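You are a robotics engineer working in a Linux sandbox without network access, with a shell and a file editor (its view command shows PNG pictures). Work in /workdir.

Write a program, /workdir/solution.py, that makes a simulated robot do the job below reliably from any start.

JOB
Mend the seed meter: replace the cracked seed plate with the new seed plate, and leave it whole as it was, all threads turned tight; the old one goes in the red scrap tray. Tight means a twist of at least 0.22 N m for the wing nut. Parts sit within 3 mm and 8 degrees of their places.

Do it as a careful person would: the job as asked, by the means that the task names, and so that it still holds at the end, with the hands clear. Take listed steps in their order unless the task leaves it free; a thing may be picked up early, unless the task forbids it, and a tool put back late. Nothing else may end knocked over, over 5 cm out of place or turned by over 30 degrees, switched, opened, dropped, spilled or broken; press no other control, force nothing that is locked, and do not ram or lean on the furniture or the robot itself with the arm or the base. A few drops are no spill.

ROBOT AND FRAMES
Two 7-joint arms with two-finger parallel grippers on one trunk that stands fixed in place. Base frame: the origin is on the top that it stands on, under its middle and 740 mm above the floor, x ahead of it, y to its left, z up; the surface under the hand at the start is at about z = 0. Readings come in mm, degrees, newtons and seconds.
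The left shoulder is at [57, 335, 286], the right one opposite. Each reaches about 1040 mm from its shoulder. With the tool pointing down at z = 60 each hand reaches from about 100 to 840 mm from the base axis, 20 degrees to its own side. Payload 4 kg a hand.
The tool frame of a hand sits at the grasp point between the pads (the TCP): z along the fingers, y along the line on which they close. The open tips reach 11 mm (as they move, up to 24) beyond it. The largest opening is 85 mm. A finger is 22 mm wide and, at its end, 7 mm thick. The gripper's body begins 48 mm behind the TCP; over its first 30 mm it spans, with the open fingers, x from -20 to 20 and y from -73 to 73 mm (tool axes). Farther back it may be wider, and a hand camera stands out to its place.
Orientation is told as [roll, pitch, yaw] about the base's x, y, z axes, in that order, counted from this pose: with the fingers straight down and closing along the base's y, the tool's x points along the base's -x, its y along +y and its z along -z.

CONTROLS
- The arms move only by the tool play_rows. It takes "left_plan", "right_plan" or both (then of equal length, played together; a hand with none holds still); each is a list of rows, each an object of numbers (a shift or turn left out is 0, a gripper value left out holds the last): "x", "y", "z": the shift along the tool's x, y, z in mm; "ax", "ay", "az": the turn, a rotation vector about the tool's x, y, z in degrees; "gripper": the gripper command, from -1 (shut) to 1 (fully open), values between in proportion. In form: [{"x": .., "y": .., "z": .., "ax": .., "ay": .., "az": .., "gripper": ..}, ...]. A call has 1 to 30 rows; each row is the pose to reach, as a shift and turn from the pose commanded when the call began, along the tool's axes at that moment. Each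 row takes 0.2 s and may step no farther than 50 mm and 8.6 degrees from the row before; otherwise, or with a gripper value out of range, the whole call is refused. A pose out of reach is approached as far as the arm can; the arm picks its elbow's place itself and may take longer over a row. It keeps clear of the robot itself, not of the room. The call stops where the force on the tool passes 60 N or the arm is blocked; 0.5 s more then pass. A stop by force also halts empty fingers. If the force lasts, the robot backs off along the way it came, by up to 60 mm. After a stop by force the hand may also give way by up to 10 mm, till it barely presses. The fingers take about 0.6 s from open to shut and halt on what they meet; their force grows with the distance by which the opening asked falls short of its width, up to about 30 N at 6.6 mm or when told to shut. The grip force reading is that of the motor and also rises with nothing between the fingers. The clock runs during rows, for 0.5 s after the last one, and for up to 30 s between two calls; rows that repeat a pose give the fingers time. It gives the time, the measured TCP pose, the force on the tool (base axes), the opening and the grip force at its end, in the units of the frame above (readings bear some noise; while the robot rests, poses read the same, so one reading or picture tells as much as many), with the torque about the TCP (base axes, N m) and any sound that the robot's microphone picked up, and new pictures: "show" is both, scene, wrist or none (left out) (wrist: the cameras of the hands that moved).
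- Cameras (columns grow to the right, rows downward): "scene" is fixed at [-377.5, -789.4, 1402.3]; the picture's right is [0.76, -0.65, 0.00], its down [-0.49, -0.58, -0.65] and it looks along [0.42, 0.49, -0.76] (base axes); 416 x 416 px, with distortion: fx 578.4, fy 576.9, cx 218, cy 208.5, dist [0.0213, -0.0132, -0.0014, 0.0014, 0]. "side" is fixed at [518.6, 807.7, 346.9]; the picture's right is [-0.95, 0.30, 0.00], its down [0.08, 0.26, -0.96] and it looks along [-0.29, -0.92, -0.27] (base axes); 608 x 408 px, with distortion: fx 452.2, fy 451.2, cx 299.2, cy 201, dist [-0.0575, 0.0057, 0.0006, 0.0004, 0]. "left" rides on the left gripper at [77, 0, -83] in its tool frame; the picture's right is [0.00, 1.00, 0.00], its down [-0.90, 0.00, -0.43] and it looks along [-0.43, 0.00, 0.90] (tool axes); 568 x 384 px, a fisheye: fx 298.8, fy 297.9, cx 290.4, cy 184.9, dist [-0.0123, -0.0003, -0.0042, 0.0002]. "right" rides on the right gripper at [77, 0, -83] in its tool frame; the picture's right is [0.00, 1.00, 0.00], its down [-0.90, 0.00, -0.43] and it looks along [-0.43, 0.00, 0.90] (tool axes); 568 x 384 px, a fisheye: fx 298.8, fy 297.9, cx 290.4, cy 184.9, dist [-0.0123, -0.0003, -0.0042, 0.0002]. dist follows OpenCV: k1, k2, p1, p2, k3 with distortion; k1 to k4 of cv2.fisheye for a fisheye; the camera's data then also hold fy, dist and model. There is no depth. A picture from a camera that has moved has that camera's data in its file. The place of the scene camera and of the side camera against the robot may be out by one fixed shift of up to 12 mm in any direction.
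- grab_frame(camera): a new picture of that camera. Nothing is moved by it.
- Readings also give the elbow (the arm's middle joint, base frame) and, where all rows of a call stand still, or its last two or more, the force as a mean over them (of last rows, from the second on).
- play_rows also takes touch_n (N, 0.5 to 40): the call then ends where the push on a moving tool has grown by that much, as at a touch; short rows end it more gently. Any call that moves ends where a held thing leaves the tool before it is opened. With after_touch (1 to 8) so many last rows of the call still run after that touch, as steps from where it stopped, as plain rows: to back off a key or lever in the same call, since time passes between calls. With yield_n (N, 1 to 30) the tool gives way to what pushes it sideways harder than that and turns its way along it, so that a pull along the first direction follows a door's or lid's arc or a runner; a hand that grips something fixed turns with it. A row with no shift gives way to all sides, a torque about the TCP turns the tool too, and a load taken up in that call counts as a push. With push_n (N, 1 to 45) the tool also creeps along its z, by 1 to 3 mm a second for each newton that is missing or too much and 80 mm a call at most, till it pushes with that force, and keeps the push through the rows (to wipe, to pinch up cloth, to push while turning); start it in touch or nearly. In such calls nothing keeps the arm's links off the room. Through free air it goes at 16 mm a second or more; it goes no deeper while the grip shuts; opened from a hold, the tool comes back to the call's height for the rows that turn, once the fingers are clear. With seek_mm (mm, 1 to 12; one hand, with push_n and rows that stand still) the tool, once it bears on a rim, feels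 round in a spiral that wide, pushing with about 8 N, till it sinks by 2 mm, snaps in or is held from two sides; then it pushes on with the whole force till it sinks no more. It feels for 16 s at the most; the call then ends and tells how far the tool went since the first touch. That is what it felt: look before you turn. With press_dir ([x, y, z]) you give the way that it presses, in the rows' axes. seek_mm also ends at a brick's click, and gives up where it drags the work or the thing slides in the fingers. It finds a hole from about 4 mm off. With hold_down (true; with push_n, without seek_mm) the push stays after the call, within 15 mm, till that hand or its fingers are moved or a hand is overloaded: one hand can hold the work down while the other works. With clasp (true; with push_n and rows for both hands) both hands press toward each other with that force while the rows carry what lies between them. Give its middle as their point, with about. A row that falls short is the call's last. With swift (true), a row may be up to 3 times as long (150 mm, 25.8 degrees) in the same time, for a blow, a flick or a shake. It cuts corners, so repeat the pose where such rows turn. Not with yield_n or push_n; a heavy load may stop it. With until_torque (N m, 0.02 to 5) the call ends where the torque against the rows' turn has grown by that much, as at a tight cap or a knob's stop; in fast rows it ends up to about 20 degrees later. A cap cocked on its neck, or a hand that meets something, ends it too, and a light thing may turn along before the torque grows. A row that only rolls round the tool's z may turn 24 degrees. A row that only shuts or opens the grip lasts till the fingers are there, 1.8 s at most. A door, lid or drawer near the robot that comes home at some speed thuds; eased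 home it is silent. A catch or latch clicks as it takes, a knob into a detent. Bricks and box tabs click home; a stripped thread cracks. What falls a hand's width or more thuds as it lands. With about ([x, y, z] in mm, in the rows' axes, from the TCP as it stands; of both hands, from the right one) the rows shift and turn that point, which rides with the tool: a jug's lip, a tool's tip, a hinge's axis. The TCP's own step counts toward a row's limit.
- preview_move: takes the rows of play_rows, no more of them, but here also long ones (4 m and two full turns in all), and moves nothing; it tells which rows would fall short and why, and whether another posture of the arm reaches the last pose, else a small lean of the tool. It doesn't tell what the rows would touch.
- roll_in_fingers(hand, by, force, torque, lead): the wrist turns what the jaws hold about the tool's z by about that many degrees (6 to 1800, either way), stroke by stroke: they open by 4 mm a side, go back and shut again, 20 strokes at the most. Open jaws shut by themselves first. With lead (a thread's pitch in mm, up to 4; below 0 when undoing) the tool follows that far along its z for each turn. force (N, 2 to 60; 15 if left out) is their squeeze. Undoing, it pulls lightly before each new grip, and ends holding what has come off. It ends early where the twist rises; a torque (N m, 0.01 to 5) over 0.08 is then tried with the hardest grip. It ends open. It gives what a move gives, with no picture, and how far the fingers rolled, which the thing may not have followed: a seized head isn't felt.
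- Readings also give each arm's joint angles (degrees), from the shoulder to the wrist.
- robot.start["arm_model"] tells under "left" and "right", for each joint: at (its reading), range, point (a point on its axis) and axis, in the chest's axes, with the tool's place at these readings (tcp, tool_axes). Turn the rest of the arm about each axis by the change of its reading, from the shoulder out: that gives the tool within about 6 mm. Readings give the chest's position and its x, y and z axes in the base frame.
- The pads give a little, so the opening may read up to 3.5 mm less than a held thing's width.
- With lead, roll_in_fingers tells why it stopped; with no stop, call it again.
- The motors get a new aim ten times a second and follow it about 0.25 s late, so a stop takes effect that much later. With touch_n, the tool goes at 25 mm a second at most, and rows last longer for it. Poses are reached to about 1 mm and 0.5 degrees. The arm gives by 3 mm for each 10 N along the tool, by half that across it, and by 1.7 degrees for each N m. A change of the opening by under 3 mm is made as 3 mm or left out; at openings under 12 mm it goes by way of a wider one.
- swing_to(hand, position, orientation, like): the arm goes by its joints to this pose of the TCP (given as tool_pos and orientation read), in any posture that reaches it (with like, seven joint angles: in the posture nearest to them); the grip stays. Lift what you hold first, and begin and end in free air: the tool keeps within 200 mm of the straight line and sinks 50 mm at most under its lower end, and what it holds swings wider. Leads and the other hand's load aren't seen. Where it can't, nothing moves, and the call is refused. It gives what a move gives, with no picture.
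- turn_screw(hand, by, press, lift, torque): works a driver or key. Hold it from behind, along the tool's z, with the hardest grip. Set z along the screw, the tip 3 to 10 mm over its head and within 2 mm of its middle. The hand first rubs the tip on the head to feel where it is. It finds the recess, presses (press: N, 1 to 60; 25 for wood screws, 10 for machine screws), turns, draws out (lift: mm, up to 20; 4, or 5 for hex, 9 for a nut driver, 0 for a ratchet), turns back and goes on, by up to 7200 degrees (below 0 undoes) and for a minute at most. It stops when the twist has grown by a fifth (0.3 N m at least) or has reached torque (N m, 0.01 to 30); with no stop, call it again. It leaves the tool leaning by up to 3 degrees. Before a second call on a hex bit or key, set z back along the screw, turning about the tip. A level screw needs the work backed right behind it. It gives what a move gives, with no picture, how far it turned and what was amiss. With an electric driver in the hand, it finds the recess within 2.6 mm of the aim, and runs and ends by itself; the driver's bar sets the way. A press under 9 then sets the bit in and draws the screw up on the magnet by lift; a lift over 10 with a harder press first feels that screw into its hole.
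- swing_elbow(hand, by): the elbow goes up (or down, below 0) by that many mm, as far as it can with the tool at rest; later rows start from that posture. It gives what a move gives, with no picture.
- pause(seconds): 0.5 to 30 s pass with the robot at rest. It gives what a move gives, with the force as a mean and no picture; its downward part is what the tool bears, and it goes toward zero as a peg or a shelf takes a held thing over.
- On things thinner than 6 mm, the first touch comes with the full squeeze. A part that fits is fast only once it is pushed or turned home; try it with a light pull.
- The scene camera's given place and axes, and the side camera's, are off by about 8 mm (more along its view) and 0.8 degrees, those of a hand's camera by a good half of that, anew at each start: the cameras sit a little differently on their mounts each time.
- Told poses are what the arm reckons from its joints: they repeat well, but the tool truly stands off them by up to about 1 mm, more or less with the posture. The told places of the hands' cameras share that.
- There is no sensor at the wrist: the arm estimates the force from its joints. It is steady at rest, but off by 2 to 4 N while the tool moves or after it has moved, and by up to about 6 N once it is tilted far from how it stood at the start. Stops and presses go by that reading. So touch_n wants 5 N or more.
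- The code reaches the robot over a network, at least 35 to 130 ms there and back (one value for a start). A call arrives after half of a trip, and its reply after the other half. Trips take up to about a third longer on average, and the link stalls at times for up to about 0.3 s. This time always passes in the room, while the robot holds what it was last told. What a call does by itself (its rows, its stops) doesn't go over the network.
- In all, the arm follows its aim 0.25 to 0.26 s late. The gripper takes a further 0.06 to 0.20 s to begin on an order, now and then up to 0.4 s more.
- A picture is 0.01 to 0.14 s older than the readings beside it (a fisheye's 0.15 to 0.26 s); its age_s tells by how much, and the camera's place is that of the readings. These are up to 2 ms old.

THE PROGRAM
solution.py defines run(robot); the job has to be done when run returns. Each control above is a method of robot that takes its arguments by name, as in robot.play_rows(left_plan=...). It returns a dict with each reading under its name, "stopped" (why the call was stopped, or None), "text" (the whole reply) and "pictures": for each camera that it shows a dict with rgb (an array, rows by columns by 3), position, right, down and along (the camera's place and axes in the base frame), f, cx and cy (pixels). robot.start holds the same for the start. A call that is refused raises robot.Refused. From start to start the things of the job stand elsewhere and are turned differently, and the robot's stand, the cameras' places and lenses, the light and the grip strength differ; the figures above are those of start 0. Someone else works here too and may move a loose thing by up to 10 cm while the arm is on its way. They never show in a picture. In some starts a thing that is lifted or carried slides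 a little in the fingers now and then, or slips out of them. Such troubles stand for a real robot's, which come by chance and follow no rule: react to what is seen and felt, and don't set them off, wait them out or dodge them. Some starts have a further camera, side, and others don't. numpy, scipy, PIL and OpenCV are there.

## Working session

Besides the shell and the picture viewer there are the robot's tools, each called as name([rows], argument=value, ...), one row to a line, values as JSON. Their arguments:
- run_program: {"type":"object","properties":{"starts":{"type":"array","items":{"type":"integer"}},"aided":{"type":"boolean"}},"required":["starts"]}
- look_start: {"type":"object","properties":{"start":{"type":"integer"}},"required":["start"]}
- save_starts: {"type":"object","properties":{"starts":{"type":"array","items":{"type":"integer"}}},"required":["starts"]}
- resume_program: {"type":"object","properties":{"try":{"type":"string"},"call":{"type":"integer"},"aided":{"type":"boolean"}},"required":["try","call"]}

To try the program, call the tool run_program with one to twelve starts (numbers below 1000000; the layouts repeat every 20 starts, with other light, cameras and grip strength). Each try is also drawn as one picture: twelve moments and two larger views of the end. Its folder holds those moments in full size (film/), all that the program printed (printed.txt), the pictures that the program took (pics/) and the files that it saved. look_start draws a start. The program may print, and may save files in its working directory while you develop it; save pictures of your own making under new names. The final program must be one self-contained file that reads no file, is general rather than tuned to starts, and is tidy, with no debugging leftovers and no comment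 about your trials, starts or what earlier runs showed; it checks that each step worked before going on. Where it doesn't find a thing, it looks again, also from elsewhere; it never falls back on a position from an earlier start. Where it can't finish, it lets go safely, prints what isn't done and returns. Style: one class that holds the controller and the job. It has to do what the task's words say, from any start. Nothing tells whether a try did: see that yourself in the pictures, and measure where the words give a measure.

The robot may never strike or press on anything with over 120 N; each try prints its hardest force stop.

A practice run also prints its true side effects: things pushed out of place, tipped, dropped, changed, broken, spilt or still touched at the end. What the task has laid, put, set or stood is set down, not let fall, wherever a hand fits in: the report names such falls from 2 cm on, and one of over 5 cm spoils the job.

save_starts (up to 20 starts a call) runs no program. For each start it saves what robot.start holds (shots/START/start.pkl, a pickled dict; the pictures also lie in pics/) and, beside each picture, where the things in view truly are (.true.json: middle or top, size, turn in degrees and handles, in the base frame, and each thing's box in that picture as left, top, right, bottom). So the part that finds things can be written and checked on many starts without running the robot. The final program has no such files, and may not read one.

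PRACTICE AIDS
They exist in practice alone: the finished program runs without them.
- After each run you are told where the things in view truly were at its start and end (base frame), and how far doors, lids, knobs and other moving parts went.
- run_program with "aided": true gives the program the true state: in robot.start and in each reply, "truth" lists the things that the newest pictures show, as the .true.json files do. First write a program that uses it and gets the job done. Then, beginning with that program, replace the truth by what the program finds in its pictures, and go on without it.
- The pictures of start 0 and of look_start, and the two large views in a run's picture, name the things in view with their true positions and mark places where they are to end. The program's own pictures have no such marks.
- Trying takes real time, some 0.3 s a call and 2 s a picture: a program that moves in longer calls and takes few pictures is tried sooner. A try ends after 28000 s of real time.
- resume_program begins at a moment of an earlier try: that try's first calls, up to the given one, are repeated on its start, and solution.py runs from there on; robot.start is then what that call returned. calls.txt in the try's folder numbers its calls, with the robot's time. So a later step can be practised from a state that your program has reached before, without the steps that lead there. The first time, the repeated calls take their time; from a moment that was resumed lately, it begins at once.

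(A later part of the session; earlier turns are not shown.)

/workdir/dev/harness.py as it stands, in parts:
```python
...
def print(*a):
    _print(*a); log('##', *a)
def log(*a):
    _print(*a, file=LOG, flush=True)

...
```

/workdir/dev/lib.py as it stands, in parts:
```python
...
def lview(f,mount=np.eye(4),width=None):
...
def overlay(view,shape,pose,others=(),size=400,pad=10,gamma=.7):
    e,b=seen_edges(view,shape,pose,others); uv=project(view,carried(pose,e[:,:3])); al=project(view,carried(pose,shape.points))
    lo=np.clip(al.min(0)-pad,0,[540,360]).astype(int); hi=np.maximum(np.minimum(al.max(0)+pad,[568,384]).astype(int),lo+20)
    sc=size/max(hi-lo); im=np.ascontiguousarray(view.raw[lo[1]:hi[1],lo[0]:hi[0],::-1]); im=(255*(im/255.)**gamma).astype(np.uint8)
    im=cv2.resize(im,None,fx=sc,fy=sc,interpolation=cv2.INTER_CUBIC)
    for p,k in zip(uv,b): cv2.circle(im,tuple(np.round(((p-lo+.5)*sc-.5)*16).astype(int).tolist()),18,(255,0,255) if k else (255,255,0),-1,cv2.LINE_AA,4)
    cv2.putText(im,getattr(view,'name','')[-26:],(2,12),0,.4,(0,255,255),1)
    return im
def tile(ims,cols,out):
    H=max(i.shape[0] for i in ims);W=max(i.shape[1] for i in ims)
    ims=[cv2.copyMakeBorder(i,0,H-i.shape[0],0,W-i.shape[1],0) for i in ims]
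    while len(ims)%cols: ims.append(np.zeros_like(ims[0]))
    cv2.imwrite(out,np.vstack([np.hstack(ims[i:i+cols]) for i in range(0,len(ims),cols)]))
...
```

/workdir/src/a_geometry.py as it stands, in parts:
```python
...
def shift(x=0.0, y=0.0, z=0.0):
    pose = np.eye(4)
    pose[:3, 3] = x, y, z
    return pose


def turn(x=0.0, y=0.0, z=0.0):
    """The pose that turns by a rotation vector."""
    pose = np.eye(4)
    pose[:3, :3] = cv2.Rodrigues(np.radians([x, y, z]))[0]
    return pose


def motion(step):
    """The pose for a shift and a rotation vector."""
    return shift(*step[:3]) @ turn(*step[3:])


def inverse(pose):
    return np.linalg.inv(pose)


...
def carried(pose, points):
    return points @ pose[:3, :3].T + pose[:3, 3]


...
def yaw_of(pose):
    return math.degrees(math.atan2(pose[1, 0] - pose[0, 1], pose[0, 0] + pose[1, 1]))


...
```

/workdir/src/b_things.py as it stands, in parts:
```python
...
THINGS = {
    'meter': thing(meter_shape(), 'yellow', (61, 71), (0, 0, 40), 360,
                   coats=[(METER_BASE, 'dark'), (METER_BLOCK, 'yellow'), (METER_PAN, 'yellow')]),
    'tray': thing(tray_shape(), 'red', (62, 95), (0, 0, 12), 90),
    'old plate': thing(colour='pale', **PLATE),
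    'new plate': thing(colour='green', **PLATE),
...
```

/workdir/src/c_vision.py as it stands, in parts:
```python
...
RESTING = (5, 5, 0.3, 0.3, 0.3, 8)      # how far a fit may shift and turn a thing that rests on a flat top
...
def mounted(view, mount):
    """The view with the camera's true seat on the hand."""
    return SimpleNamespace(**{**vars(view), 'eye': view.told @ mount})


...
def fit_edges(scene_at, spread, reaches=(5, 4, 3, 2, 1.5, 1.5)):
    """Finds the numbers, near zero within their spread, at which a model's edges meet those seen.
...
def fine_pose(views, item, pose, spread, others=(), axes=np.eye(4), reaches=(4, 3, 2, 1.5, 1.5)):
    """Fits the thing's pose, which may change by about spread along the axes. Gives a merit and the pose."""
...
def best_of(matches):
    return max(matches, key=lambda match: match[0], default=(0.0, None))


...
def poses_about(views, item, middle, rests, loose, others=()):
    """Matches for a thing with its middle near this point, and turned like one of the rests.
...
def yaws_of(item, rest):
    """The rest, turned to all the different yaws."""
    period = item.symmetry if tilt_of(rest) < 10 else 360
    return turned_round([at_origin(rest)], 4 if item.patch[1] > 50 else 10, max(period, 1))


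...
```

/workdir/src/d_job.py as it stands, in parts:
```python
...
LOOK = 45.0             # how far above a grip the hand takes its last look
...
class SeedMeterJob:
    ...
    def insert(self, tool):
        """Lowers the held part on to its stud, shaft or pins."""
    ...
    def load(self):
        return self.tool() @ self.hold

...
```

View /workdir/v/s22.png

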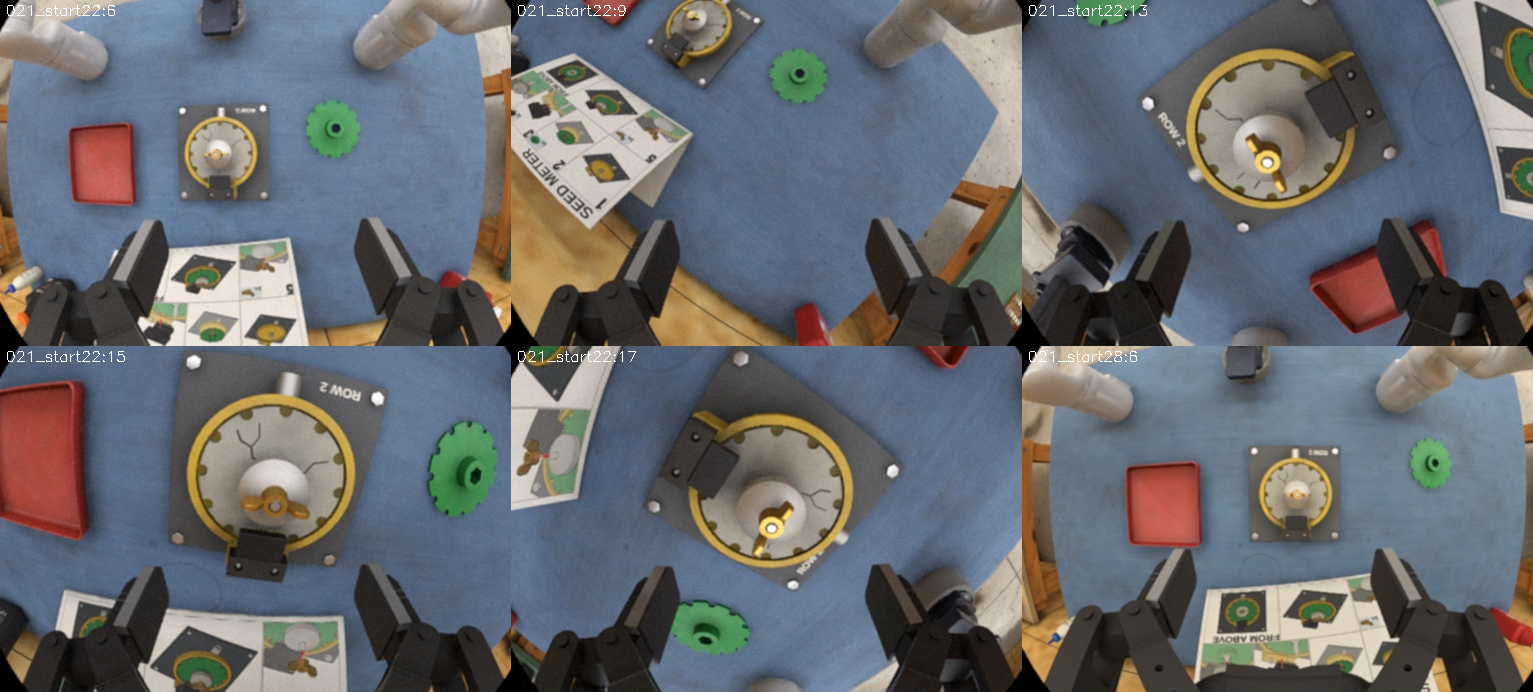

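```bash
cd /workdir; cat > dev/g1.py <<'EOF'
# gauge fit on the first look_round of each run folder
import sys; sys.path.insert(0,'/workdir/dev')
from lib import *
import re
def gauge(folder, nth=0, draw=None):
    calls=[int(l.split()[0]) for l in open(folder+'/log.txt') if 'LOOK gauge_camera' in l][3*nth:3*nth+3]
    views=[lview(f'{folder}/p{c:03d}.pkl') for c in calls]
    views=[mounted(v,np.eye(4)) for v in views]
    meter=views[0].data['places']['meter']; fits=[]
    def scene(numbers):
        pose = shift(*numbers[6:8]) @ start @ turn(z=numbers[8])
        parts = [(THINGS[name].shape, pose @ THINGS[name].seat) for name in ('old plate', 'brush', 'cone')]
        return [(mounted(view, motion(numbers[:6])), THINGS['meter'].shape, pose, parts) for view in views]
    for yaw in range(0,360,90):
        start = shift(*meter[:2, 3]) @ turn(z=yaw_of(meter) + yaw)
        numbers, share = fit_edges(scene, (4, 4, 6, 0.5, 0.5, 0.5, 10, 10, 3), (14, 10, 7, 5, 3, 2, 1.5, 1.5))
        view, _, pose, _ = scene(numbers)[-1]
        brush = fine_pose([view], THINGS['brush'], pose @ THINGS['brush'].seat, RESTING)[0]
        fits.append((share+brush,share,brush,numbers,scene(numbers)))
    fits.sort(key=lambda f:-f[0])
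    print(folder[5:], ' '.join(f'{f[1]:.2f}+{f[2]:.2f}' for f in fits), fits[0][3], 'grain', [round(v.grain,1) for v in views], flush=True)
    if draw: tile([overlay(*s,size=620) for s in fits[0][4]],3,draw)
if __name__=='__main__':
    if sys.argv[1]=='draw': gauge('runs/'+sys.argv[2],int(sys.argv[3]),'v/g1.png')
    else:
        for f in sys.argv[1:]: gauge(f)
EOF
export OMP_NUM_THREADS=1; python3 dev/g1.py runs/021_* runs/020_* ; python3 dev/g1.py draw 021_start22 0
```

```text
021_start11 0.85+0.91 0.77+0.05 0.55+0.18 0.56+0.01 [ 1.34 -3.06 -1.14 -0.01 -0.31 -0.17 -3.99 -3.    0.32] grain [5.0, 4.9, 4.9]
021_start12 0.89+0.93 0.79+0.02 0.35+0.03 0.34+0.01 [ 3.38  3.36  0.64 -0.37 -0.01 -0.09  8.08  2.1  -0.43] grain [5.4, 5.0, 4.9]
021_start16 0.89+0.86 0.79+0.01 0.57+0.04 0.55+0.02 [-4.94  0.41  2.27 -0.24 -0.13  0.05  3.06 -6.7  -0.48] grain [4.5, 4.5, 4.4]
021_start21 0.81+0.73 0.75+0.04 0.53+0.10 0.34+0.01 [-3.38  2.38 -8.45 -0.19 -0.34 -0.1   4.53 -8.04 -0.23] grain [4.3, 4.0, 3.8]
021_start22 0.25+0.44 0.24+0.10 0.24+0.03 0.22+0.02 [ 1.66  0.21 -3.19 -0.1  -0.05 -0.12 -2.12  6.68 -1.89] grain [5.7, 5.6, 5.4]
021_start23 0.83+0.80 0.72+0.02 0.55+0.12 0.55+0.01 [-1.34 -1.61  9.37 -0.02 -0.01 -0.04  0.72  3.91 -2.01] grain [5.1, 4.8, 4.5]
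021_start24 0.87+0.90 0.78+0.03 0.56+0.12 0.55+0.02 [ 3.36  1.53  1.36 -0.08 -0.14 -0.15  2.26  0.29  0.34] grain [4.0, 3.6, 3.8]
021_start25 0.88+0.82 0.79+0.01 0.53+0.02 0.34+0.16 [ 4.2  -2.34 -1.48 -0.04  0.26  0.02 -1.67  6.5   0.  ] grain [4.4, 4.2, 4.0]
021_start26 0.84+0.95 0.75+0.02 0.55+0.15 0.55+0.01 [ 3.09 -1.16  4.57  0.25 -0.08 -0.08 -1.8   3.6   0.64] grain [5.6, 5.3, 5.4]
021_start28 0.85+0.69 0.76+0.02 0.57+0.11 0.55+0.02 [-0.11  3.07 -3.39 -0.21  0.15  0.05  5.77  0.94 -0.06] grain [3.8, 3.8, 3.7]
021_start33 0.75+0.60 0.68+0.01 0.31+0.09 0.31+0.01 [-2.61 -5.83  2.47  0.15  0.07  0.09 -6.61  1.02 -0.34] grain [5.6, 5.3, 5.0]
021_start37 0.85+0.95 0.76+0.03 0.56+0.14 0.55+0.01 [-3.42  1.83 -4.73  0.03  0.04  0.14 -0.55 -1.99 -0.05] grain [5.9, 5.9, 5.8]
020_start0 0.85+0.66 0.76+0.02 0.54+0.01 0.32+0.16 [ 2.12 -2.72  1.99 -0.33  0.39  0.14  0.93  5.97  0.11] grain [5.8, 5.8, 5.7]
020_start13 0.84+0.81 0.76+0.02 0.52+0.16 0.51+0.01 [-1.46 -4.2   3.    0.07 -0.09 -0.03 -5.41 -0.4  -0.68] grain [4.8, 4.4, 4.1]
020_start15 0.87+0.94 0.78+0.02 0.36+0.05 0.37+0.02 [ 0.75  4.08  5.77 -0.21  0.09  0.04  6.61  7.34 -0.04] grain [4.1, 4.1, 4.1]
020_start17 0.82+0.93 0.73+0.02 0.55+0.17 0.55+0.02 [ 1.61 -0.33  3.21 -0.32  0.05 -0.04  4.4   2.31 -0.75] grain [5.7, 5.4, 5.6]
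020_start2 0.87+0.89 0.78+0.02 0.35+0.18 0.35+0.02 [  2.61  -2.8  -10.03   0.17   0.46   0.16  -6.28   6.11   0.11] grain [3.9, 3.8, 3.7]
020_start3 0.90+0.96 0.81+0.03 0.58+0.15 0.32+0.02 [-2.3  -0.62  2.18 -0.09 -0.27 -0.09  1.57 -3.36 -0.23] grain [4.2, 3.9, 3.7]
020_start5 0.84+0.85 0.75+0.01 0.30+0.13 0.28+0.01 [ 0.61 -3.24  7.95 -0.1   0.08  0.01 -0.26  4.93 -0.83] grain [3.7, 3.6, 3.4]
020_start6 0.86+0.86 0.77+0.02 0.57+0.14 0.56+0.01 [-1.04 -4.1   4.51 -0.24 -0.17 -0.04 -1.41 -1.76  0.62] grain [4.5, 4.2, 4.3]
020_start7 0.85+0.85 0.76+0.02 0.33+0.06 0.35+0.01 [-2.54  2.35  3.68 -0.42 -0.14 -0.02  7.52 -2.31 -0.23] grain [5.5, 5.4, 5.5]
020_start8 0.88+0.71 0.79+0.02 0.36+0.06 0.35+0.01 [-1.67  2.78  3.48 -0.39  0.12  0.09  6.94  1.15  0.38] grain [3.8, 3.9, 3.8]
021_start22 0.25+0.44 0.24+0.10 0.24+0.03 0.22+0.02 [ 1.66  0.21 -3.19 -0.1  -0.05 -0.12 -2.12  6.68 -1.89] grain [5.7, 5.6, 5.4]
```

View /workdir/v/g1.png

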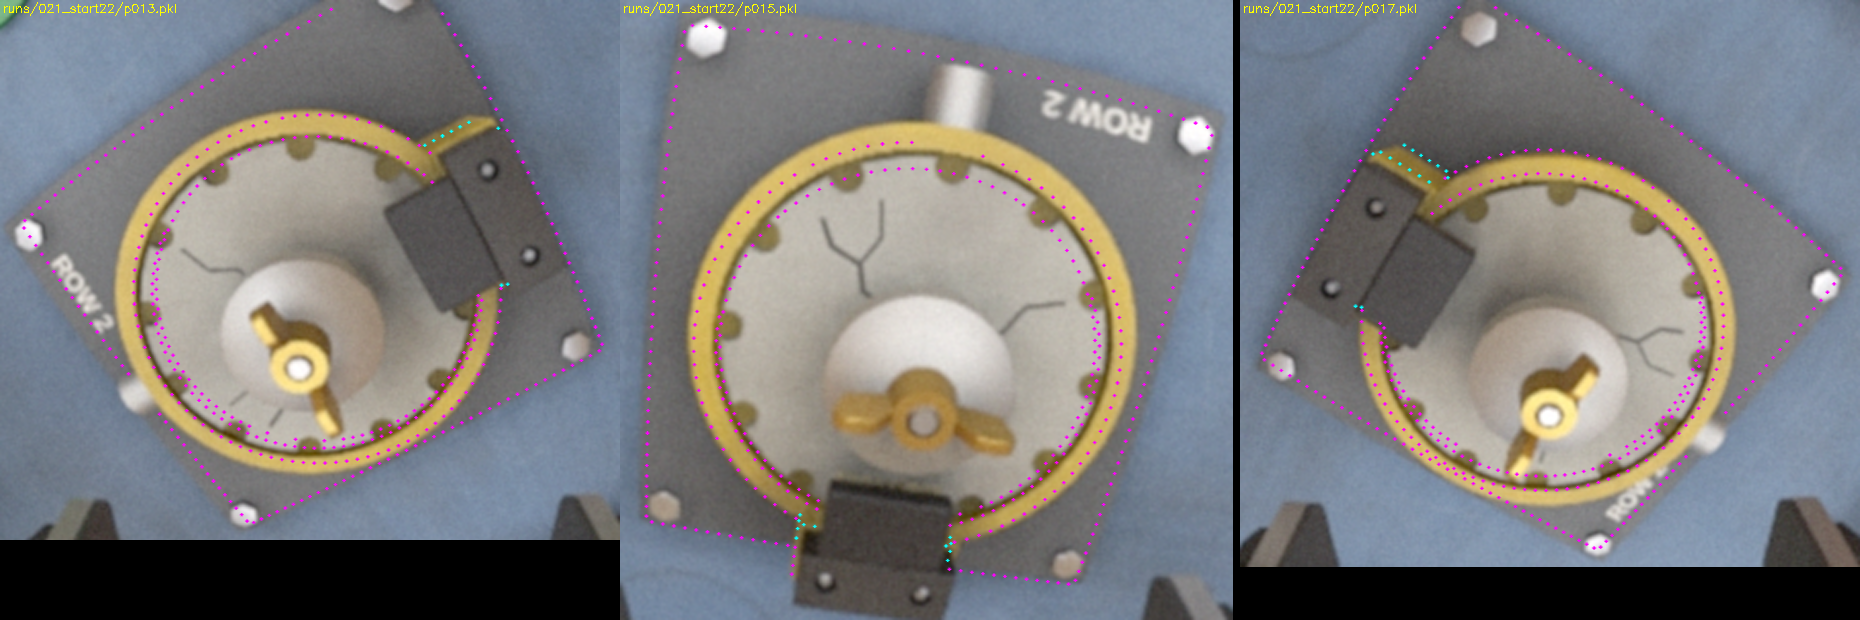

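```bash
cd /workdir; grep -h "   gauge" runs/021_start22/log.txt; grep -h "   gauge" runs/0[12]*/log.txt | sed 's/\[/ /g; s/\]/ /g' | awk '{print $2,$3,$4,$5,$6,$7}' | sort -u > v/mounts.txt; python3 -c "
import numpy as np; a=np.loadtxt('v/mounts.txt'); print(len(a), a.std(0), abs(a).max(0))"
cat > dev/g2.py <<'EOF'
# gauge robustness under made-up mount errors
import sys; sys.path.insert(0,'/workdir/dev')
from lib import *
rng=np.random.default_rng(int(sys.argv[1]))
def trial(folder):
    L=open(folder+'/log.txt').read().split('\n'); i=[k for k,l in enumerate(L) if l.startswith('   gauge')][0]
    calls=[int(l.split()[0]) for l in L[:i] if 'LOOK gauge_camera' in l][-3:]
    nxt=[int(l.split()[0]) for l in L[i:] if ' LOOK ' in l][0]; d=pickle.load(open(f'{folder}/p{nxt:03d}.pkl','rb'))
    true_mount,true_meter=d['mount'],d['places']['meter']
    base=[lview(f'{folder}/p{c:03d}.pkl') for c in calls]
    for _ in range(3):
        e=rng.normal(size=6)*[4.5,4.5,9,.4,.4,.3]; m=rng.normal(size=3)*[6,6,1.5]
        views=[SimpleNamespace(**{**vars(v),'told':v.told@true_mount@inverse(motion(e))}) for v in base]
        start=shift(m[0],m[1])@true_meter@turn(z=m[2]); out=[]; t=time.time()
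        for depth in (0,-10,10,-20,20):
            def scene(numbers):
                pose = shift(*numbers[6:8]) @ start @ turn(z=numbers[8])
                parts = [(THINGS[name].shape, pose @ THINGS[name].seat) for name in ('old plate', 'brush', 'cone')]
                return [(mounted(view, shift(z=depth)@motion(numbers[:6])), THINGS['meter'].shape, pose, parts) for view in views]
            numbers, share = fit_edges(scene, (4, 4, 6, 0.5, 0.5, 0.5, 10, 10, 3), (14, 10, 7, 5, 3, 2, 1.5, 1.5))
            out.append(share)
        print(folder[5:], e[:3].round(0), m.round(0), np.array(out), f'{time.time()-t:.1f}s', 'FAIL' if max(out)<.65 else '', flush=True)
for f in sys.argv[2:]: trial(f)
EOF
export OMP_NUM_THREADS=1; (timeout 500 python3 dev/g2.py 1 runs/021_* > v/g2a.txt & timeout 500 python3 dev/g2.py 2 runs/020_* > v/g2b.txt; wait); cat v/g2a.txt v/g2b.txt
```

```text
   gauge [ 0.3 -1.   5.9  0.   0.3  0.2] [289.6   1.    0. ] 0.20
102 [2.49757899 2.59762335 5.1845121  0.19652889 0.22522576 0.09776432] [ 5.7  5.8 14.2  0.5  0.5  0.2]
021_start11 [2. 4. 3.] [-3.  3.  1.] [0.86 0.85 0.86 0.34 0.86] 1.2s 
021_start11 [1. 0. 5.] [ 4.  0. -0.] [0.85 0.85 0.85 0.25 0.85] 1.1s 
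021_start11 [-4. -1.  0.] [-16. -11.  -0.] [0.4  0.35 0.45 0.3  0.15] 1.2s FAIL
021_start12 [-2.  1.  2.] [12.  4.  1.] [0.24 0.27 0.49 0.27 0.45] 1.3s FAIL
021_start12 [-2. -7.  2.] [-0. -6. -0.] [0.88 0.88 0.88 0.48 0.39] 1.4s 
021_start12 [ 0.  0. -5.] [-5.  4. -1.] [0.89 0.89 0.89 0.89 0.89] 1.2s 
021_start16 [ 4. -5.  8.] [ 0.  2. -1.] [0.88 0.88 0.88 0.88 0.88] 1.3s 
021_start16 [-5.  1. -4.] [ 2.  7. -0.] [0.89 0.88 0.88 0.89 0.89] 1.4s 
021_start16 [-4.  3.  2.] [-1. -3.  1.] [0.88 0.88 0.89 0.88 0.88] 1.5s 
021_start21 [  1.  -7. -11.] [-0.  3.  1.] [0.8  0.8  0.8  0.81 0.3 ] 1.0s 
021_start21 [ 4.  1. -1.] [-1.  0. -2.] [0.8 0.8 0.8 0.8 0.8] 1.1s 
021_start21 [ 1. -3.  8.] [ 2. -5. -2.] [0.8  0.8  0.81 0.49 0.81] 1.2s 
021_start22 [ 8. -1. -6.] [ 0.  0. -1.] [0.71 0.71 0.72 0.39 0.25] 1.1s 
021_start22 [ 2. -5.  6.] [ 4. 15. -2.] [0.23 0.22 0.21 0.28 0.36] 1.0s FAIL
021_start22 [-6.  3. -8.] [-2.  2. -0.] [0.71 0.7  0.71 0.24 0.71] 1.3s 
021_start23 [-4. -1. -9.] [ 9. -0. -0.] [0.82 0.82 0.46 0.4  0.46] 1.3s 
021_start23 [ 2. -2. -2.] [ 5. -4. -2.] [0.83 0.82 0.82 0.22 0.83] 1.3s 
021_start23 [-4. -2. 15.] [-0.  5. -0.] [0.82 0.3  0.82 0.27 0.83] 1.3s 
021_start24 [-3.  1.  6.] [-4. -1. -0.] [0.87 0.86 0.87 0.32 0.86] 1.3s 
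021_start24 [ 0. -0.  2.] [-7.  4.  2.] [0.87 0.87 0.87 0.87 0.87] 1.3s 
021_start24 [ 2.  1. -8.] [-5.  1. -2.] [0.87 0.87 0.87 0.86 0.87] 1.3s 
021_start25 [ 1. -2. 11.] [-10.   7.   0.] [0.88 0.5  0.88 0.27 0.43] 1.1s 
021_start25 [ 2. -5. 16.] [-4. -0. -2.] [0.89 0.88 0.88 0.22 0.89] 1.5s 
021_start25 [ 8. -4. -3.] [-3. -1. -2.] [0.89 0.88 0.89 0.89 0.88] 0.9s 
021_start26 [-2. -1. -3.] [-2. -1. -1.] [0.84 0.84 0.85 0.84 0.85] 0.9s 
021_start26 [-2. -6.  5.] [ 2. -2. -3.] [0.84 0.84 0.84 0.85 0.84] 0.9s 
021_start26 [  2.   1. -13.] [ 1. -1.  0.] [0.84 0.84 0.84 0.84 0.86] 1.0s 
021_start28 [-7.  8. -5.] [ 2. -2. -0.] [0.85 0.86 0.85 0.32 0.85] 0.9s 
021_start28 [ 1. -3.  6.] [ 3. -1. -1.] [0.84 0.85 0.85 0.84 0.85] 0.9s 
021_start28 [ 3. -8. -9.] [-0.  5. -1.] [0.84 0.84 0.84 0.84 0.84] 1.0s 
021_start33 [ -3.   1. -22.] [ 5. -0. -3.] [0.36 0.74 0.21 0.75 0.22] 0.9s 
021_start33 [ 3.  4. -4.] [ 3.  1. -1.] [0.76 0.76 0.76 0.27 0.75] 0.9s 
021_start33 [-6. -1. -8.] [ 1.  2. -1.] [0.76 0.76 0.76 0.76 0.22] 1.0s 
021_start37 [ 3.  8. -3.] [-4.  1. -0.] [0.85 0.85 0.85 0.33 0.85] 0.9s 
021_start37 [6. 0. 3.] [-4. -5. -1.] [0.85 0.85 0.84 0.31 0.85] 0.9s 
021_start37 [-1. -6. -0.] [-4. -5. -1.] [0.82 0.81 0.82 0.78 0.82] 1.0s 
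020_start0 [ 1. -2. -4.] [-2.  5.  0.] [0.83 0.83 0.83 0.83 0.83] 1.3s 
020_start0 [-2.  4. -3.] [-1.  3. -1.] [0.86 0.86 0.87 0.28 0.87] 1.3s 
020_start0 [ 1. -4.  8.] [-6.  5.  3.] [0.86 0.85 0.86 0.27 0.86] 1.6s 
020_start13 [ -7.  -8. -14.] [4. 1. 0.] [0.44 0.84 0.44 0.42 0.22] 1.3s 
020_start13 [ -1.   4. -10.] [-5. -6. -1.] [0.85 0.85 0.85 0.84 0.85] 1.3s 
020_start13 [ 4. -1. 12.] [-9.  1.  2.] [0.83 0.31 0.83 0.24 0.84] 1.1s 
020_start15 [ 0.  4. 21.] [ 4. -1. -0.] [0.86 0.29 0.86 0.24 0.86] 1.1s 
020_start15 [ -0.   3. -10.] [ 0.  9. -0.] [0.86 0.86 0.86 0.86 0.86] 1.1s 
020_start15 [-3.  2. -1.] [ 2.  2. -0.] [0.87 0.87 0.87 0.27 0.86] 1.3s 
020_start17 [-3.  4. -1.] [ 1.  7. -1.] [0.81 0.81 0.81 0.25 0.81] 1.2s 
020_start17 [ 6. -3.  1.] [-3. -4. -1.] [0.82 0.82 0.81 0.28 0.82] 1.2s 
020_start17 [-4. -7. -2.] [15.  2. -1.] [0.25 0.22 0.4  0.26 0.4 ] 1.3s FAIL
020_start2 [ 8. -5.  9.] [ 5. -1. -1.] [0.86 0.85 0.86 0.73 0.86] 1.2s 
020_start2 [8. 3. 0.] [ 4.  5. -1.] [0.86 0.86 0.86 0.85 0.87] 1.3s 
020_start2 [ -2.  -2. -12.] [ 8. -5.  1.] [0.86 0.86 0.87 0.86 0.87] 1.3s 
020_start3 [-2.  9. -0.] [ 1. -2.  1.] [0.9 0.9 0.9 0.3 0.9] 1.3s 
020_start3 [-7.  3. -8.] [-8.  3. -1.] [0.9 0.9 0.9 0.9 0.9] 1.3s 
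020_start3 [-2.  0. -3.] [-1. -8. -1.] [0.9 0.9 0.9 0.9 0.9] 1.3s 
020_start5 [ -1. -10.   7.] [ 4.  1. -2.] [0.83 0.83 0.84 0.29 0.84] 1.3s 
020_start5 [ 1.  2. -8.] [ 1. -8.  2.] [0.85 0.85 0.86 0.85 0.86] 1.2s 
020_start5 [ 4. -5. -8.] [ 4. -2.  1.] [0.84 0.84 0.84 0.84 0.85] 0.9s 
020_start6 [-9.  1.  8.] [12.  1. -2.] [0.28 0.22 0.36 0.22 0.48] 0.9s FAIL
020_start6 [ 7. -8.  5.] [ 8.  2. -3.] [0.84 0.35 0.84 0.23 0.5 ] 0.9s 
020_start6 [-9. -1. 12.] [4. 2. 0.] [0.87 0.86 0.87 0.3  0.87] 1.0s 
020_start7 [-4.  5. 12.] [ -3. -11.   1.] [0.36 0.32 0.86 0.26 0.86] 1.0s 
020_start7 [  3.  -3. -16.] [17. 13.  1.] [0.39 0.36 0.27 0.21 0.16] 1.3s FAIL
020_start7 [ -2.   3. -21.] [-9.  3.  0.] [0.86 0.85 0.86 0.85 0.19] 1.0s 
020_start8 [ 1.  4. -8.] [ 5. -1.  1.] [0.88 0.89 0.88 0.89 0.88] 1.4s 
020_start8 [-5. -2. -7.] [-5. -5. -0.] [0.88 0.88 0.88 0.87 0.88] 0.9s 
020_start8 [ -6.   2. -12.] [-8. -9. -1.] [0.46 0.63 0.46 0.88 0.24] 0.8s 
```

```bash
cd /workdir; grep "   note" runs/021_start22/log.txt | grep -v "note meter" | cut -c1-150 | head -70
```

```text
   note nut 0.62 [289.4   1.1  77.9] yaw 89.9 tilt 0.0 ('err', array([-0.6,  1.1, -0.1]), -90.0, 0)
   note tray 0.93 [ 309.5 -287.9   -0. ] yaw 0.5 tilt 0.0 ('err', array([-0.5,  2.1, -0.5]), -90.0, 0)
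   note new plate 0.86 [238.6 229.4  -0. ] yaw 20.0 tilt 0.0 ('err', array([-3.4,  0.4, -0. ]), 110.0, 0)
   note nut 0.88 [289.5   1.1  77.8] yaw 90.1 tilt 0.1 ('err', array([-0.5,  1.1, -0.2]), -90.0, 0)
   note new plate 0.75 [240.2 230.4  -0.1] yaw 20.4 tilt 0.2 ('err', array([-1.7,  1.4, -0.1]), 110.0, 0)
   note nut 0.79 [359.6 140.2   9.2] yaw 164.2 tilt 91.1 ('err', array([-1.1,  1.2, -0. ]), -37.0, 90)
   note nut 0.71 [359.8 139.7   9.6] yaw 163.0 tilt 91.2 ('err', array([-0.7,  0.5,  0.3]), -37.0, 90)
   note nut 0.39 [383.5 241.1   4.7] yaw -0.5 tilt 29.8 ('err', array([-0.2,  0.9,  3.2]), -11.0, 0)
   note new plate 0.75 [240.7 229.7  -0.1] yaw 20.4 tilt 0.0 ('err', array([-1.3,  0.7, -0.1]), 110.0, 0)
   note nut 0.83 [380.6 236.4   0.1] yaw 169.4 tilt 0.1 ('err', array([-1.4,  1.3,  0.1]), -11.0, 0)
   note cone 0.40 [289.5   0.4  57.9] yaw 0.2 tilt 0.2 ('err', array([-0.5,  0.4, -0.1]), -90.0, 0)
   note cone 0.81 [365.5 -96.9   8.1] yaw -0.2 tilt 18.7 ('err', array([-0.1,  1.9, -0.4]), 166.0, 19)
   note cone 0.65 [364.8 -96.5   8.2] yaw -5.2 tilt 20.1 ('err', array([-0.6,  2.1, -0.4]), 166.0, 19)
   note cone 1.00 [364.6 -96.8   8.9] yaw -6.3 tilt 19.9 ('err', array([-0.9,  1.8,  0.3]), 166.0, 19)
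   note cone 0.82 [ 119.8 -109.1    0.1] yaw -1.2 tilt 0.9 ('err', array([0.6, 1.9, 0.1]), 171.0, 0)
   note brush 0.73 [366.6   1.   44.1] yaw 0.3 tilt 1.9 ('err', array([-1.2,  0.9, -0.3]), -90.0, 3)
   note brush 0.84 [132.5  35.9   2.1] yaw 0.3 tilt 1.5 ('err', array([1.2, 0.8, 1.5]), -90.0, 3)
   note tray 0.00 [ 309.5 -287.9   -0. ] yaw 0.5 tilt 0.0 ('err', array([-0.5,  2.1, -0.5]), -90.0, 0)
   note tray 0.92 [ 313.2 -290.1   -0. ] yaw 0.5 tilt 0.0 ('err', array([ 3.2, -0.1, -0.5]), -90.0, 0)
   note old plate 0.94 [290.2   1.5  36.3] yaw 0.3 tilt 0.2 ('err', array([0.2, 1.5, 0.3]), -90.0, 0)
   note tray 0.86 [ 312.8 -290.5   -0.1] yaw -0.0 tilt 0.0 ('err', array([ 2.8, -0.5, -0.6]), -90.0, 0)
   note brush 0.84 [131.8  35.7   2.2] yaw 0.0 tilt 2.1 ('err', array([0.6, 0.7, 1.6]), -90.0, 3)
   note old plate 0.88 [289.6   0.9  36.2] yaw -119.2 tilt 0.1 ('err', array([-0.4,  0.9,  0.2]), -90.0, 0)
   note old plate 0.93 [289.2   0.8  36.1] yaw -119.2 tilt 0.3 ('err', array([-0.9,  0.7,  0.1]), -90.0, 0)
   note tray 0.94 [ 311.2 -290.2    0.1] yaw 0.2 tilt 0.3 ('err', array([ 1.2, -0.2, -0.4]), -90.0, 0)
   note old plate 0.98 [ 311.7 -289.6    3.4] yaw -119.8 tilt 0.3 ('err', array([-0.4,  1.3, -0.6]), -90.0, 0)
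   note new plate 0.88 [240.5 230.3   0.4] yaw 20.3 tilt 0.4 ('err', array([-1.6,  1.3,  0.4]), 110.0, 0)
   note new plate 0.88 [290.2   1.   36.1] yaw -0.0 tilt 0.4 ('err', array([-0.9,  1. ,  0.1]), 90.0, 0)
   note brush 0.96 [131.7  35.8   1.8] yaw 0.1 tilt 2.7 ('err', array([0.6, 0.8, 1.4]), -90.0, 3)
   note cone 0.69 [ 120.2 -109.6   -0.1] yaw -1.2 tilt 0.8 ('err', array([ 1.1,  1.3, -0.1]), 171.0, 0)
   note brush 0.79 [141.5  35.7   1.3] yaw -9.4 tilt 5.1 ('err', array([-0.3,  1.5,  1.3]), -100.0, 3)
   note brush 0.92 [141.7  35.4   1.1] yaw -9.7 tilt 3.6 ('err', array([-0.1,  1.4,  0.9]), -100.0, 3)
   note brush 0.80 [366.2   1.3  44.2] yaw 0.5 tilt 0.5 ('err', array([-0.4,  1.2,  0.1]), -90.0, 1)
   note cone 0.88 [ 119.5 -110.     0.4] yaw -1.2 tilt 0.4 ('err', array([0.4, 1. , 0.4]), 171.0, 0)
   note cone 0.72 [ 121.6 -107.6   -0.2] yaw -20.0 tilt 0.6 ('err', array([-0.3,  0.5, -0.2]), 167.0, 0)
   note cone 0.81 [ 121.4 -106.8    0.4] yaw -20.0 tilt 0.2 ('err', array([-0.6,  1.3,  0.4]), 167.0, 0)
   note cone 0.86 [289.7   0.3  58.5] yaw -29.3 tilt 0.2 ('err', array([-0.2,  0.4,  0.5]), 158.0, 0)
   note nut 0.90 [380.2 236.2   0.1] yaw 169.8 tilt 0.3 ('err', array([-1.8,  1.2,  0.1]), -11.0, 0)
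   note nut 0.88 [289.5   1.3  85.4] yaw 150.0 tilt 0.4 ('err', array([-0.5,  1.2, -0.6]), -30.0, 0)
```

```bash
cd /workdir; cat dev/ed.py; grep -n "refused" -B6 -A6 runs/021_start24/log.txt | cut -c1-330
```

```text
A,B,C,D,H='src/a_geometry.py','src/b_things.py','src/c_vision.py','src/d_job.py','dev/harness.py'
def sub(f,a,b):
    s=open(f).read(); assert s.count(a)==1,(f,s.count(a),a); open(f,'w').write(s.replace(a,b))
def span(f,a,b,new):
    s=open(f).read(); assert s.count(a)==1,(f,s.count(a),a); i=s.index(a); j=s.index(b,i+len(a)); open(f,'w').write(s[:i]+new+s[j:])
271-213 LOOK search>look_round>look>look
272-214 540.5 find>search>look_round>twist r [ 87.7 124.5 209.4] [  0.3   0.1 -93.5] w 84.8 F [-0.9  0.4  1.2] Tz 0.2 J [ 74  26 -18  93   9  62  -8]  
273-215 LOOK search>look_round>look>look
274-   note cone 0.75 [218.9 120.1  -0.4] yaw 0.2 tilt 0.4 ('err', array([ 1.9, -3. , -0.4]), -79.0, 0)
275-   note new plate 0.72 [122.  214.2  -1.2] yaw 149.3 tilt 0.5 ('err', array([ 3. , -0.7, -1.2]), 120.0, 0)
276-   plan new plate right pick [121.9 214.4  29.8] 29 pitch 0 w 33.6 cost 5 cpu 0.2
277:216 fit>bring>carry>approach>travel>swing EXC swing_to was refused: it found no way there; nothing moved 
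278:## fit the new plate: swing_to was refused: it found no way there; nothing moved
279-   plan new plate right pick [121.9 214.4  29.8] -151 pitch 0 w 33.6 cost 12 cpu 0.2
280-217 561.0 carry>approach>travel>move r [121.9 214.8 170.2] [   0.5   -0.4 -150.6] w 55.9 F [-0.1  0.1  1. ] Tz -0.07 J [ 53  60 -75  74  57  86 -92]  
281-218 562.6 carry>approach>travel>move r [122.2 214.4  74.8] [   0.4   -0.1 -150.9] w 55.9 F [-0.5 -0.3  0.3] Tz 0.02 J [ 52  67 -70  81  63  76 -96]  
282-219 LOOK carry>approach>look>look
283-   note new plate 0.92 [118.5 214.8  -0.4] yaw 149.7 tilt 0.3 ('err', array([-0.5, -0.3, -0.4]), 120.0, 0)
284-220 563.7 bring>carry>grasp>move r [118.5 215.5  60.9] [  -0.2    0.3 -150.4] w 55.9 F [-0.7 -0.1  0.9] Tz -0.05 J [ 53  68 -69  82  64  74 -97]  
```

```bash
cd /workdir; cat > dev/merits.py <<'EOF'
import re,sys,glob,numpy as np,collections
D=collections.defaultdict(list)
for f in sorted(sum([glob.glob(f'runs/{p}*/log.txt') for p in sys.argv[1:]],[])):
    step=''; who=''
    for l in open(f):
        if l.startswith('=='): step=' '.join(l.split()[1:-3])
        if ' LOOK ' in l: who=l.split()[2].split('>')[-3] if l.split()[2].count('>')>1 else ''; call=l.split()[0]
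        m=re.match(r'   note (.*?) ([\d.]+) \[(.*?)\] yaw (\S+) tilt (\S+)',l)
        if m:
            z=float(m[3].split()[2]); t=float(m[5])
            if t<8: D[(m[1],'up' if z>30 else 'down', 'off' if step.startswith(('take','survey','put the cr')) else 'on')].append((float(m[2]),f.split('/')[1]+':'+call))
for k in sorted(D):
    v=sorted(D[k]); a=np.array([x[0] for x in v]); print(k,len(a),np.percentile(a,[5,25,50]).round(2),' '.join(f'{x[0]}@{x[1]}' for x in v if x[0]>0.1 and x[0]<0.62)[:300])
EOF
python3 dev/merits.py 016 017 018 019 020 021
```

```text
('brush', 'down', 'off') 48 [0.78 0.85 0.9 ] 0.5@019_start5:235
('brush', 'down', 'on') 50 [0.81 0.89 0.95] 
('brush', 'up', 'off') 35 [0.72 0.74 0.77] 
('brush', 'up', 'on') 22 [0.69 0.81 0.86] 0.6@019_start24:328
('cone', 'down', 'off') 34 [0.78 0.84 0.87] 
('cone', 'down', 'on') 58 [0.7  0.79 0.86] 0.41@021_start37:215
('cone', 'up', 'off') 54 [0.45 0.56 0.62] 0.34@021_start23:134 0.36@021_start33:68 0.4@021_start22:186 0.48@021_start37:103 0.49@021_start23:155 0.5@021_start16:166 0.52@021_start21:83 0.53@021_start33:94 0.54@019_start11:100 0.54@019_start18:107 0.54@021_start33:77 0.54@021_start33:79 0.54@021_start33:97 0.56@021_start37:87 0.57@021_start2
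('cone', 'up', 'on') 20 [0.81 0.86 0.87] 
('meter', 'down', 'off') 51 [0.5  0.58 0.67] 0.46@021_start22:23 0.49@021_start22:6 0.5@021_start22:40 0.5@021_start22:55 0.5@021_start22:72 0.5@021_start23:6 0.51@021_start22:89 0.52@019_start10:6 0.56@021_start22:46 0.57@020_start5:6 0.58@021_start22:43 0.58@021_start22:92 0.59@019_start5:6 0.6@020_start17:6 0.6@021_start22:26 0.6@021_start2
('new plate', 'down', 'off') 51 [0.78 0.88 0.92] 
('new plate', 'down', 'on') 65 [0.74 0.89 0.92] 
('new plate', 'up', 'on') 23 [0.85 0.88 0.9 ] 
('nut', 'down', 'off') 37 [0.73 0.78 0.86] 
('nut', 'down', 'on') 149 [0.   0.84 0.89] 0.24@019_start16:465 0.53@020_start7:143
('nut', 'up', 'off') 73 [0.68 0.8  0.84] 0.39@021_start16:338 0.61@021_start21:14
('nut', 'up', 'on') 31 [0.41 0.89 0.91] 
('old plate', 'down', 'off') 27 [0.8  0.94 0.98] 
('old plate', 'down', 'on') 2 [0.82 0.83 0.84] 
('old plate', 'up', 'off') 34 [0.89 0.93 0.96] 
('tray', 'down', 'off') 103 [0.   0.84 0.92] 0.38@021_start23:17
```

```bash
cd /workdir; cat > dev/c1.py <<'EOF'
# merit of a part at its seat when it is there and when it is not
import sys; sys.path.insert(0,'/workdir/dev')
from lib import *
TN = {'nut': 'wing nut', 'cone': 'hub cone', 'brush': 'cut-off brush', 'new plate': 'seed plate', 'old plate': 'cracked seed plate'}
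name=sys.argv[1]; item=THINGS[name]; yes=[];no=[]
for folder in sys.argv[2:]:
    n=[0,0]
    for f in sorted(glob.glob(folder+'/p*.pkl')):
        d=pickle.load(open(f,'rb')); P=d['places']
        if 'old plate' not in P or d['held'] or P['old plate'][2,3]<30 or np.hypot(*(d['tool'][:2,3]-P['meter'][:2,3]))>90 or d['tool'][2,3]>250: continue
        T={t['name']:t for t in d['truth'] or [] if 'centre' in t}
        on=lambda k: TN[k] in T and T[TN[k]]['centre'][2]>40 and np.hypot(*(np.array(T[TN[k]]['centre'][:2])-P['meter'][:2,3]))<(80 if k=='brush' else 4)
        if name=='cone' and on('nut'): continue
        there=on(name)
        if n[there]>=2: continue
        n[there]+=1
        v=lview(f); guess=P['meter']@item.seat; others=[(THINGS[k].shape,p) for k,p in P.items() if k!=name and k not in d['lost']]
        m=fine_pose([v],item,guess,(3,3,1.5,1.5,1.5,5),others)[0]
        m2=best_of(poses_about([v],item,carried(guess,item.middle),yaws_of(item,guess),False,others))[0]-.05
        (yes if there else no).append((round(max(m,m2),2),f[5:-4]))
print(name,'there',sorted(yes)[:10],len(yes)); print(name,'absent',sorted(no)[::-1][:10],len(no))
EOF
export OMP_NUM_THREADS=1; (timeout 500 python3 dev/c1.py cone runs/019* runs/02[01]_* & timeout 500 python3 dev/c1.py nut runs/019* runs/02[01]_*;timeout 500 python3 dev/c1.py brush runs/019* runs/02[01]_*; wait)
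```

```text
Traceback (most recent call last):
  File "/workdir/dev/c1.py", line 15, in <module>
    if n[there]>=2: continue
       ~^^^^^^^
TypeError: list indices must be integers or slices, not numpy.bool
Traceback (most recent call last):
  File "/workdir/dev/c1.py", line 15, in <module>
    if n[there]>=2: continue
       ~^^^^^^^
TypeError: list indices must be integers or slices, not numpy.bool
Traceback (most recent call last):
  File "/workdir/dev/c1.py", line 15, in <module>
    if n[there]>=2: continue
       ~^^^^^^^
TypeError: list indices must be integers or slices, not numpy.bool
```

```bash
cd /workdir; sed -i 's/there=on(name)/there=int(bool(on(name)))/' dev/c1.py
export OMP_NUM_THREADS=1; (timeout 500 python3 dev/c1.py cone runs/019* runs/02[01]_* & timeout 500 python3 dev/c1.py nut runs/019* runs/02[01]_*;timeout 500 python3 dev/c1.py brush runs/019* runs/02[01]_*; wait)
```

```text
cone there [(np.float64(0.34), '021_start33/p068'), (np.float64(0.41), '021_start22/p186'), (np.float64(0.44), '019_start21/p154'), (np.float64(0.44), '019_start21/p156'), (np.float64(0.52), '019_start7/p059'), (np.float64(0.53), '019_start24/p061'), (np.float64(0.55), '019_start15/p061'), (np.float64(0.55), '019_start24/p059'), (np.float64(0.55), '020_start17/p074'), (np.float64(0.55), '021_start24/p061')] 60
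cone absent [(np.float64(0.45), '021_start23/p179'), (np.float64(0.45), '019_start14/p116'), (np.float64(0.39), '019_start5/p209'), (np.float64(0.36), '019_start14/p112'), (np.float64(0.35), '021_start28/p133'), (np.float64(0.35), '021_start12/p104'), (np.float64(0.32), '021_start11/p107'), (np.float64(0.31), '019_start7/p122'), (np.float64(0.29), '021_start24/p137'), (np.float64(0.28), '021_start25/p093')] 42
nut there [(np.float64(0.3), '020_start13/p050'), (np.float64(0.31), '021_start37/p053'), (np.float64(0.32), '019_start12/p053'), (np.float64(0.32), '021_start28/p047'), (np.float64(0.34), '019_start7/p050'), (np.float64(0.34), '020_start7/p050'), (np.float64(0.35), '021_start26/p048'), (np.float64(0.36), '020_start15/p050'), (np.float64(0.36), '021_start12/p053'), (np.float64(0.36), '021_start23/p056')] 68
nut absent [(np.float64(0.3), '021_start11/p071'), (np.float64(0.29), '020_start2/p098'), (np.float64(0.28), '020_start8/p071'), (np.float64(0.27), '019_start12/p064'), (np.float64(0.26), '021_start21/p068'), (np.float64(0.26), '019_start9/p061'), (np.float64(0.25), '019_start11/p068'), (np.float64(0.24), '021_start16/p075'), (np.float64(0.22), '021_start25/p064'), (np.float64(0.21), '021_start21/p064')] 60
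brush there [(np.float64(0.64), '020_start5/p019'), (np.float64(0.65), '019_start5/p016'), (np.float64(0.65), '020_start0/p016'), (np.float64(0.66), '020_start7/p016'), (np.float64(0.68), '019_start7/p016'), (np.float64(0.71), '021_start25/p016'), (np.float64(0.74), '019_start10/p019'), (np.float64(0.78), '019_start21/p016'), (np.float64(0.79), '020_start2/p016'), (np.float64(0.81), '021_start28/p016')] 68
brush absent [(np.float64(0.65), '019_start24/p207'), (np.float64(0.65), '019_start15/p147'), (np.float64(0.33), '019_start5/p255'), (np.float64(0.27), '021_start37/p181'), (np.float64(0.21), '019_start9/p180'), (np.float64(0.2), '019_start15/p143'), (np.float64(0.19), '021_start25/p136'), (np.float64(0.17), '019_start16/p140'), (np.float64(0.16), '019_start7/p138'), (np.float64(0.15), '021_start12/p145')] 44
```

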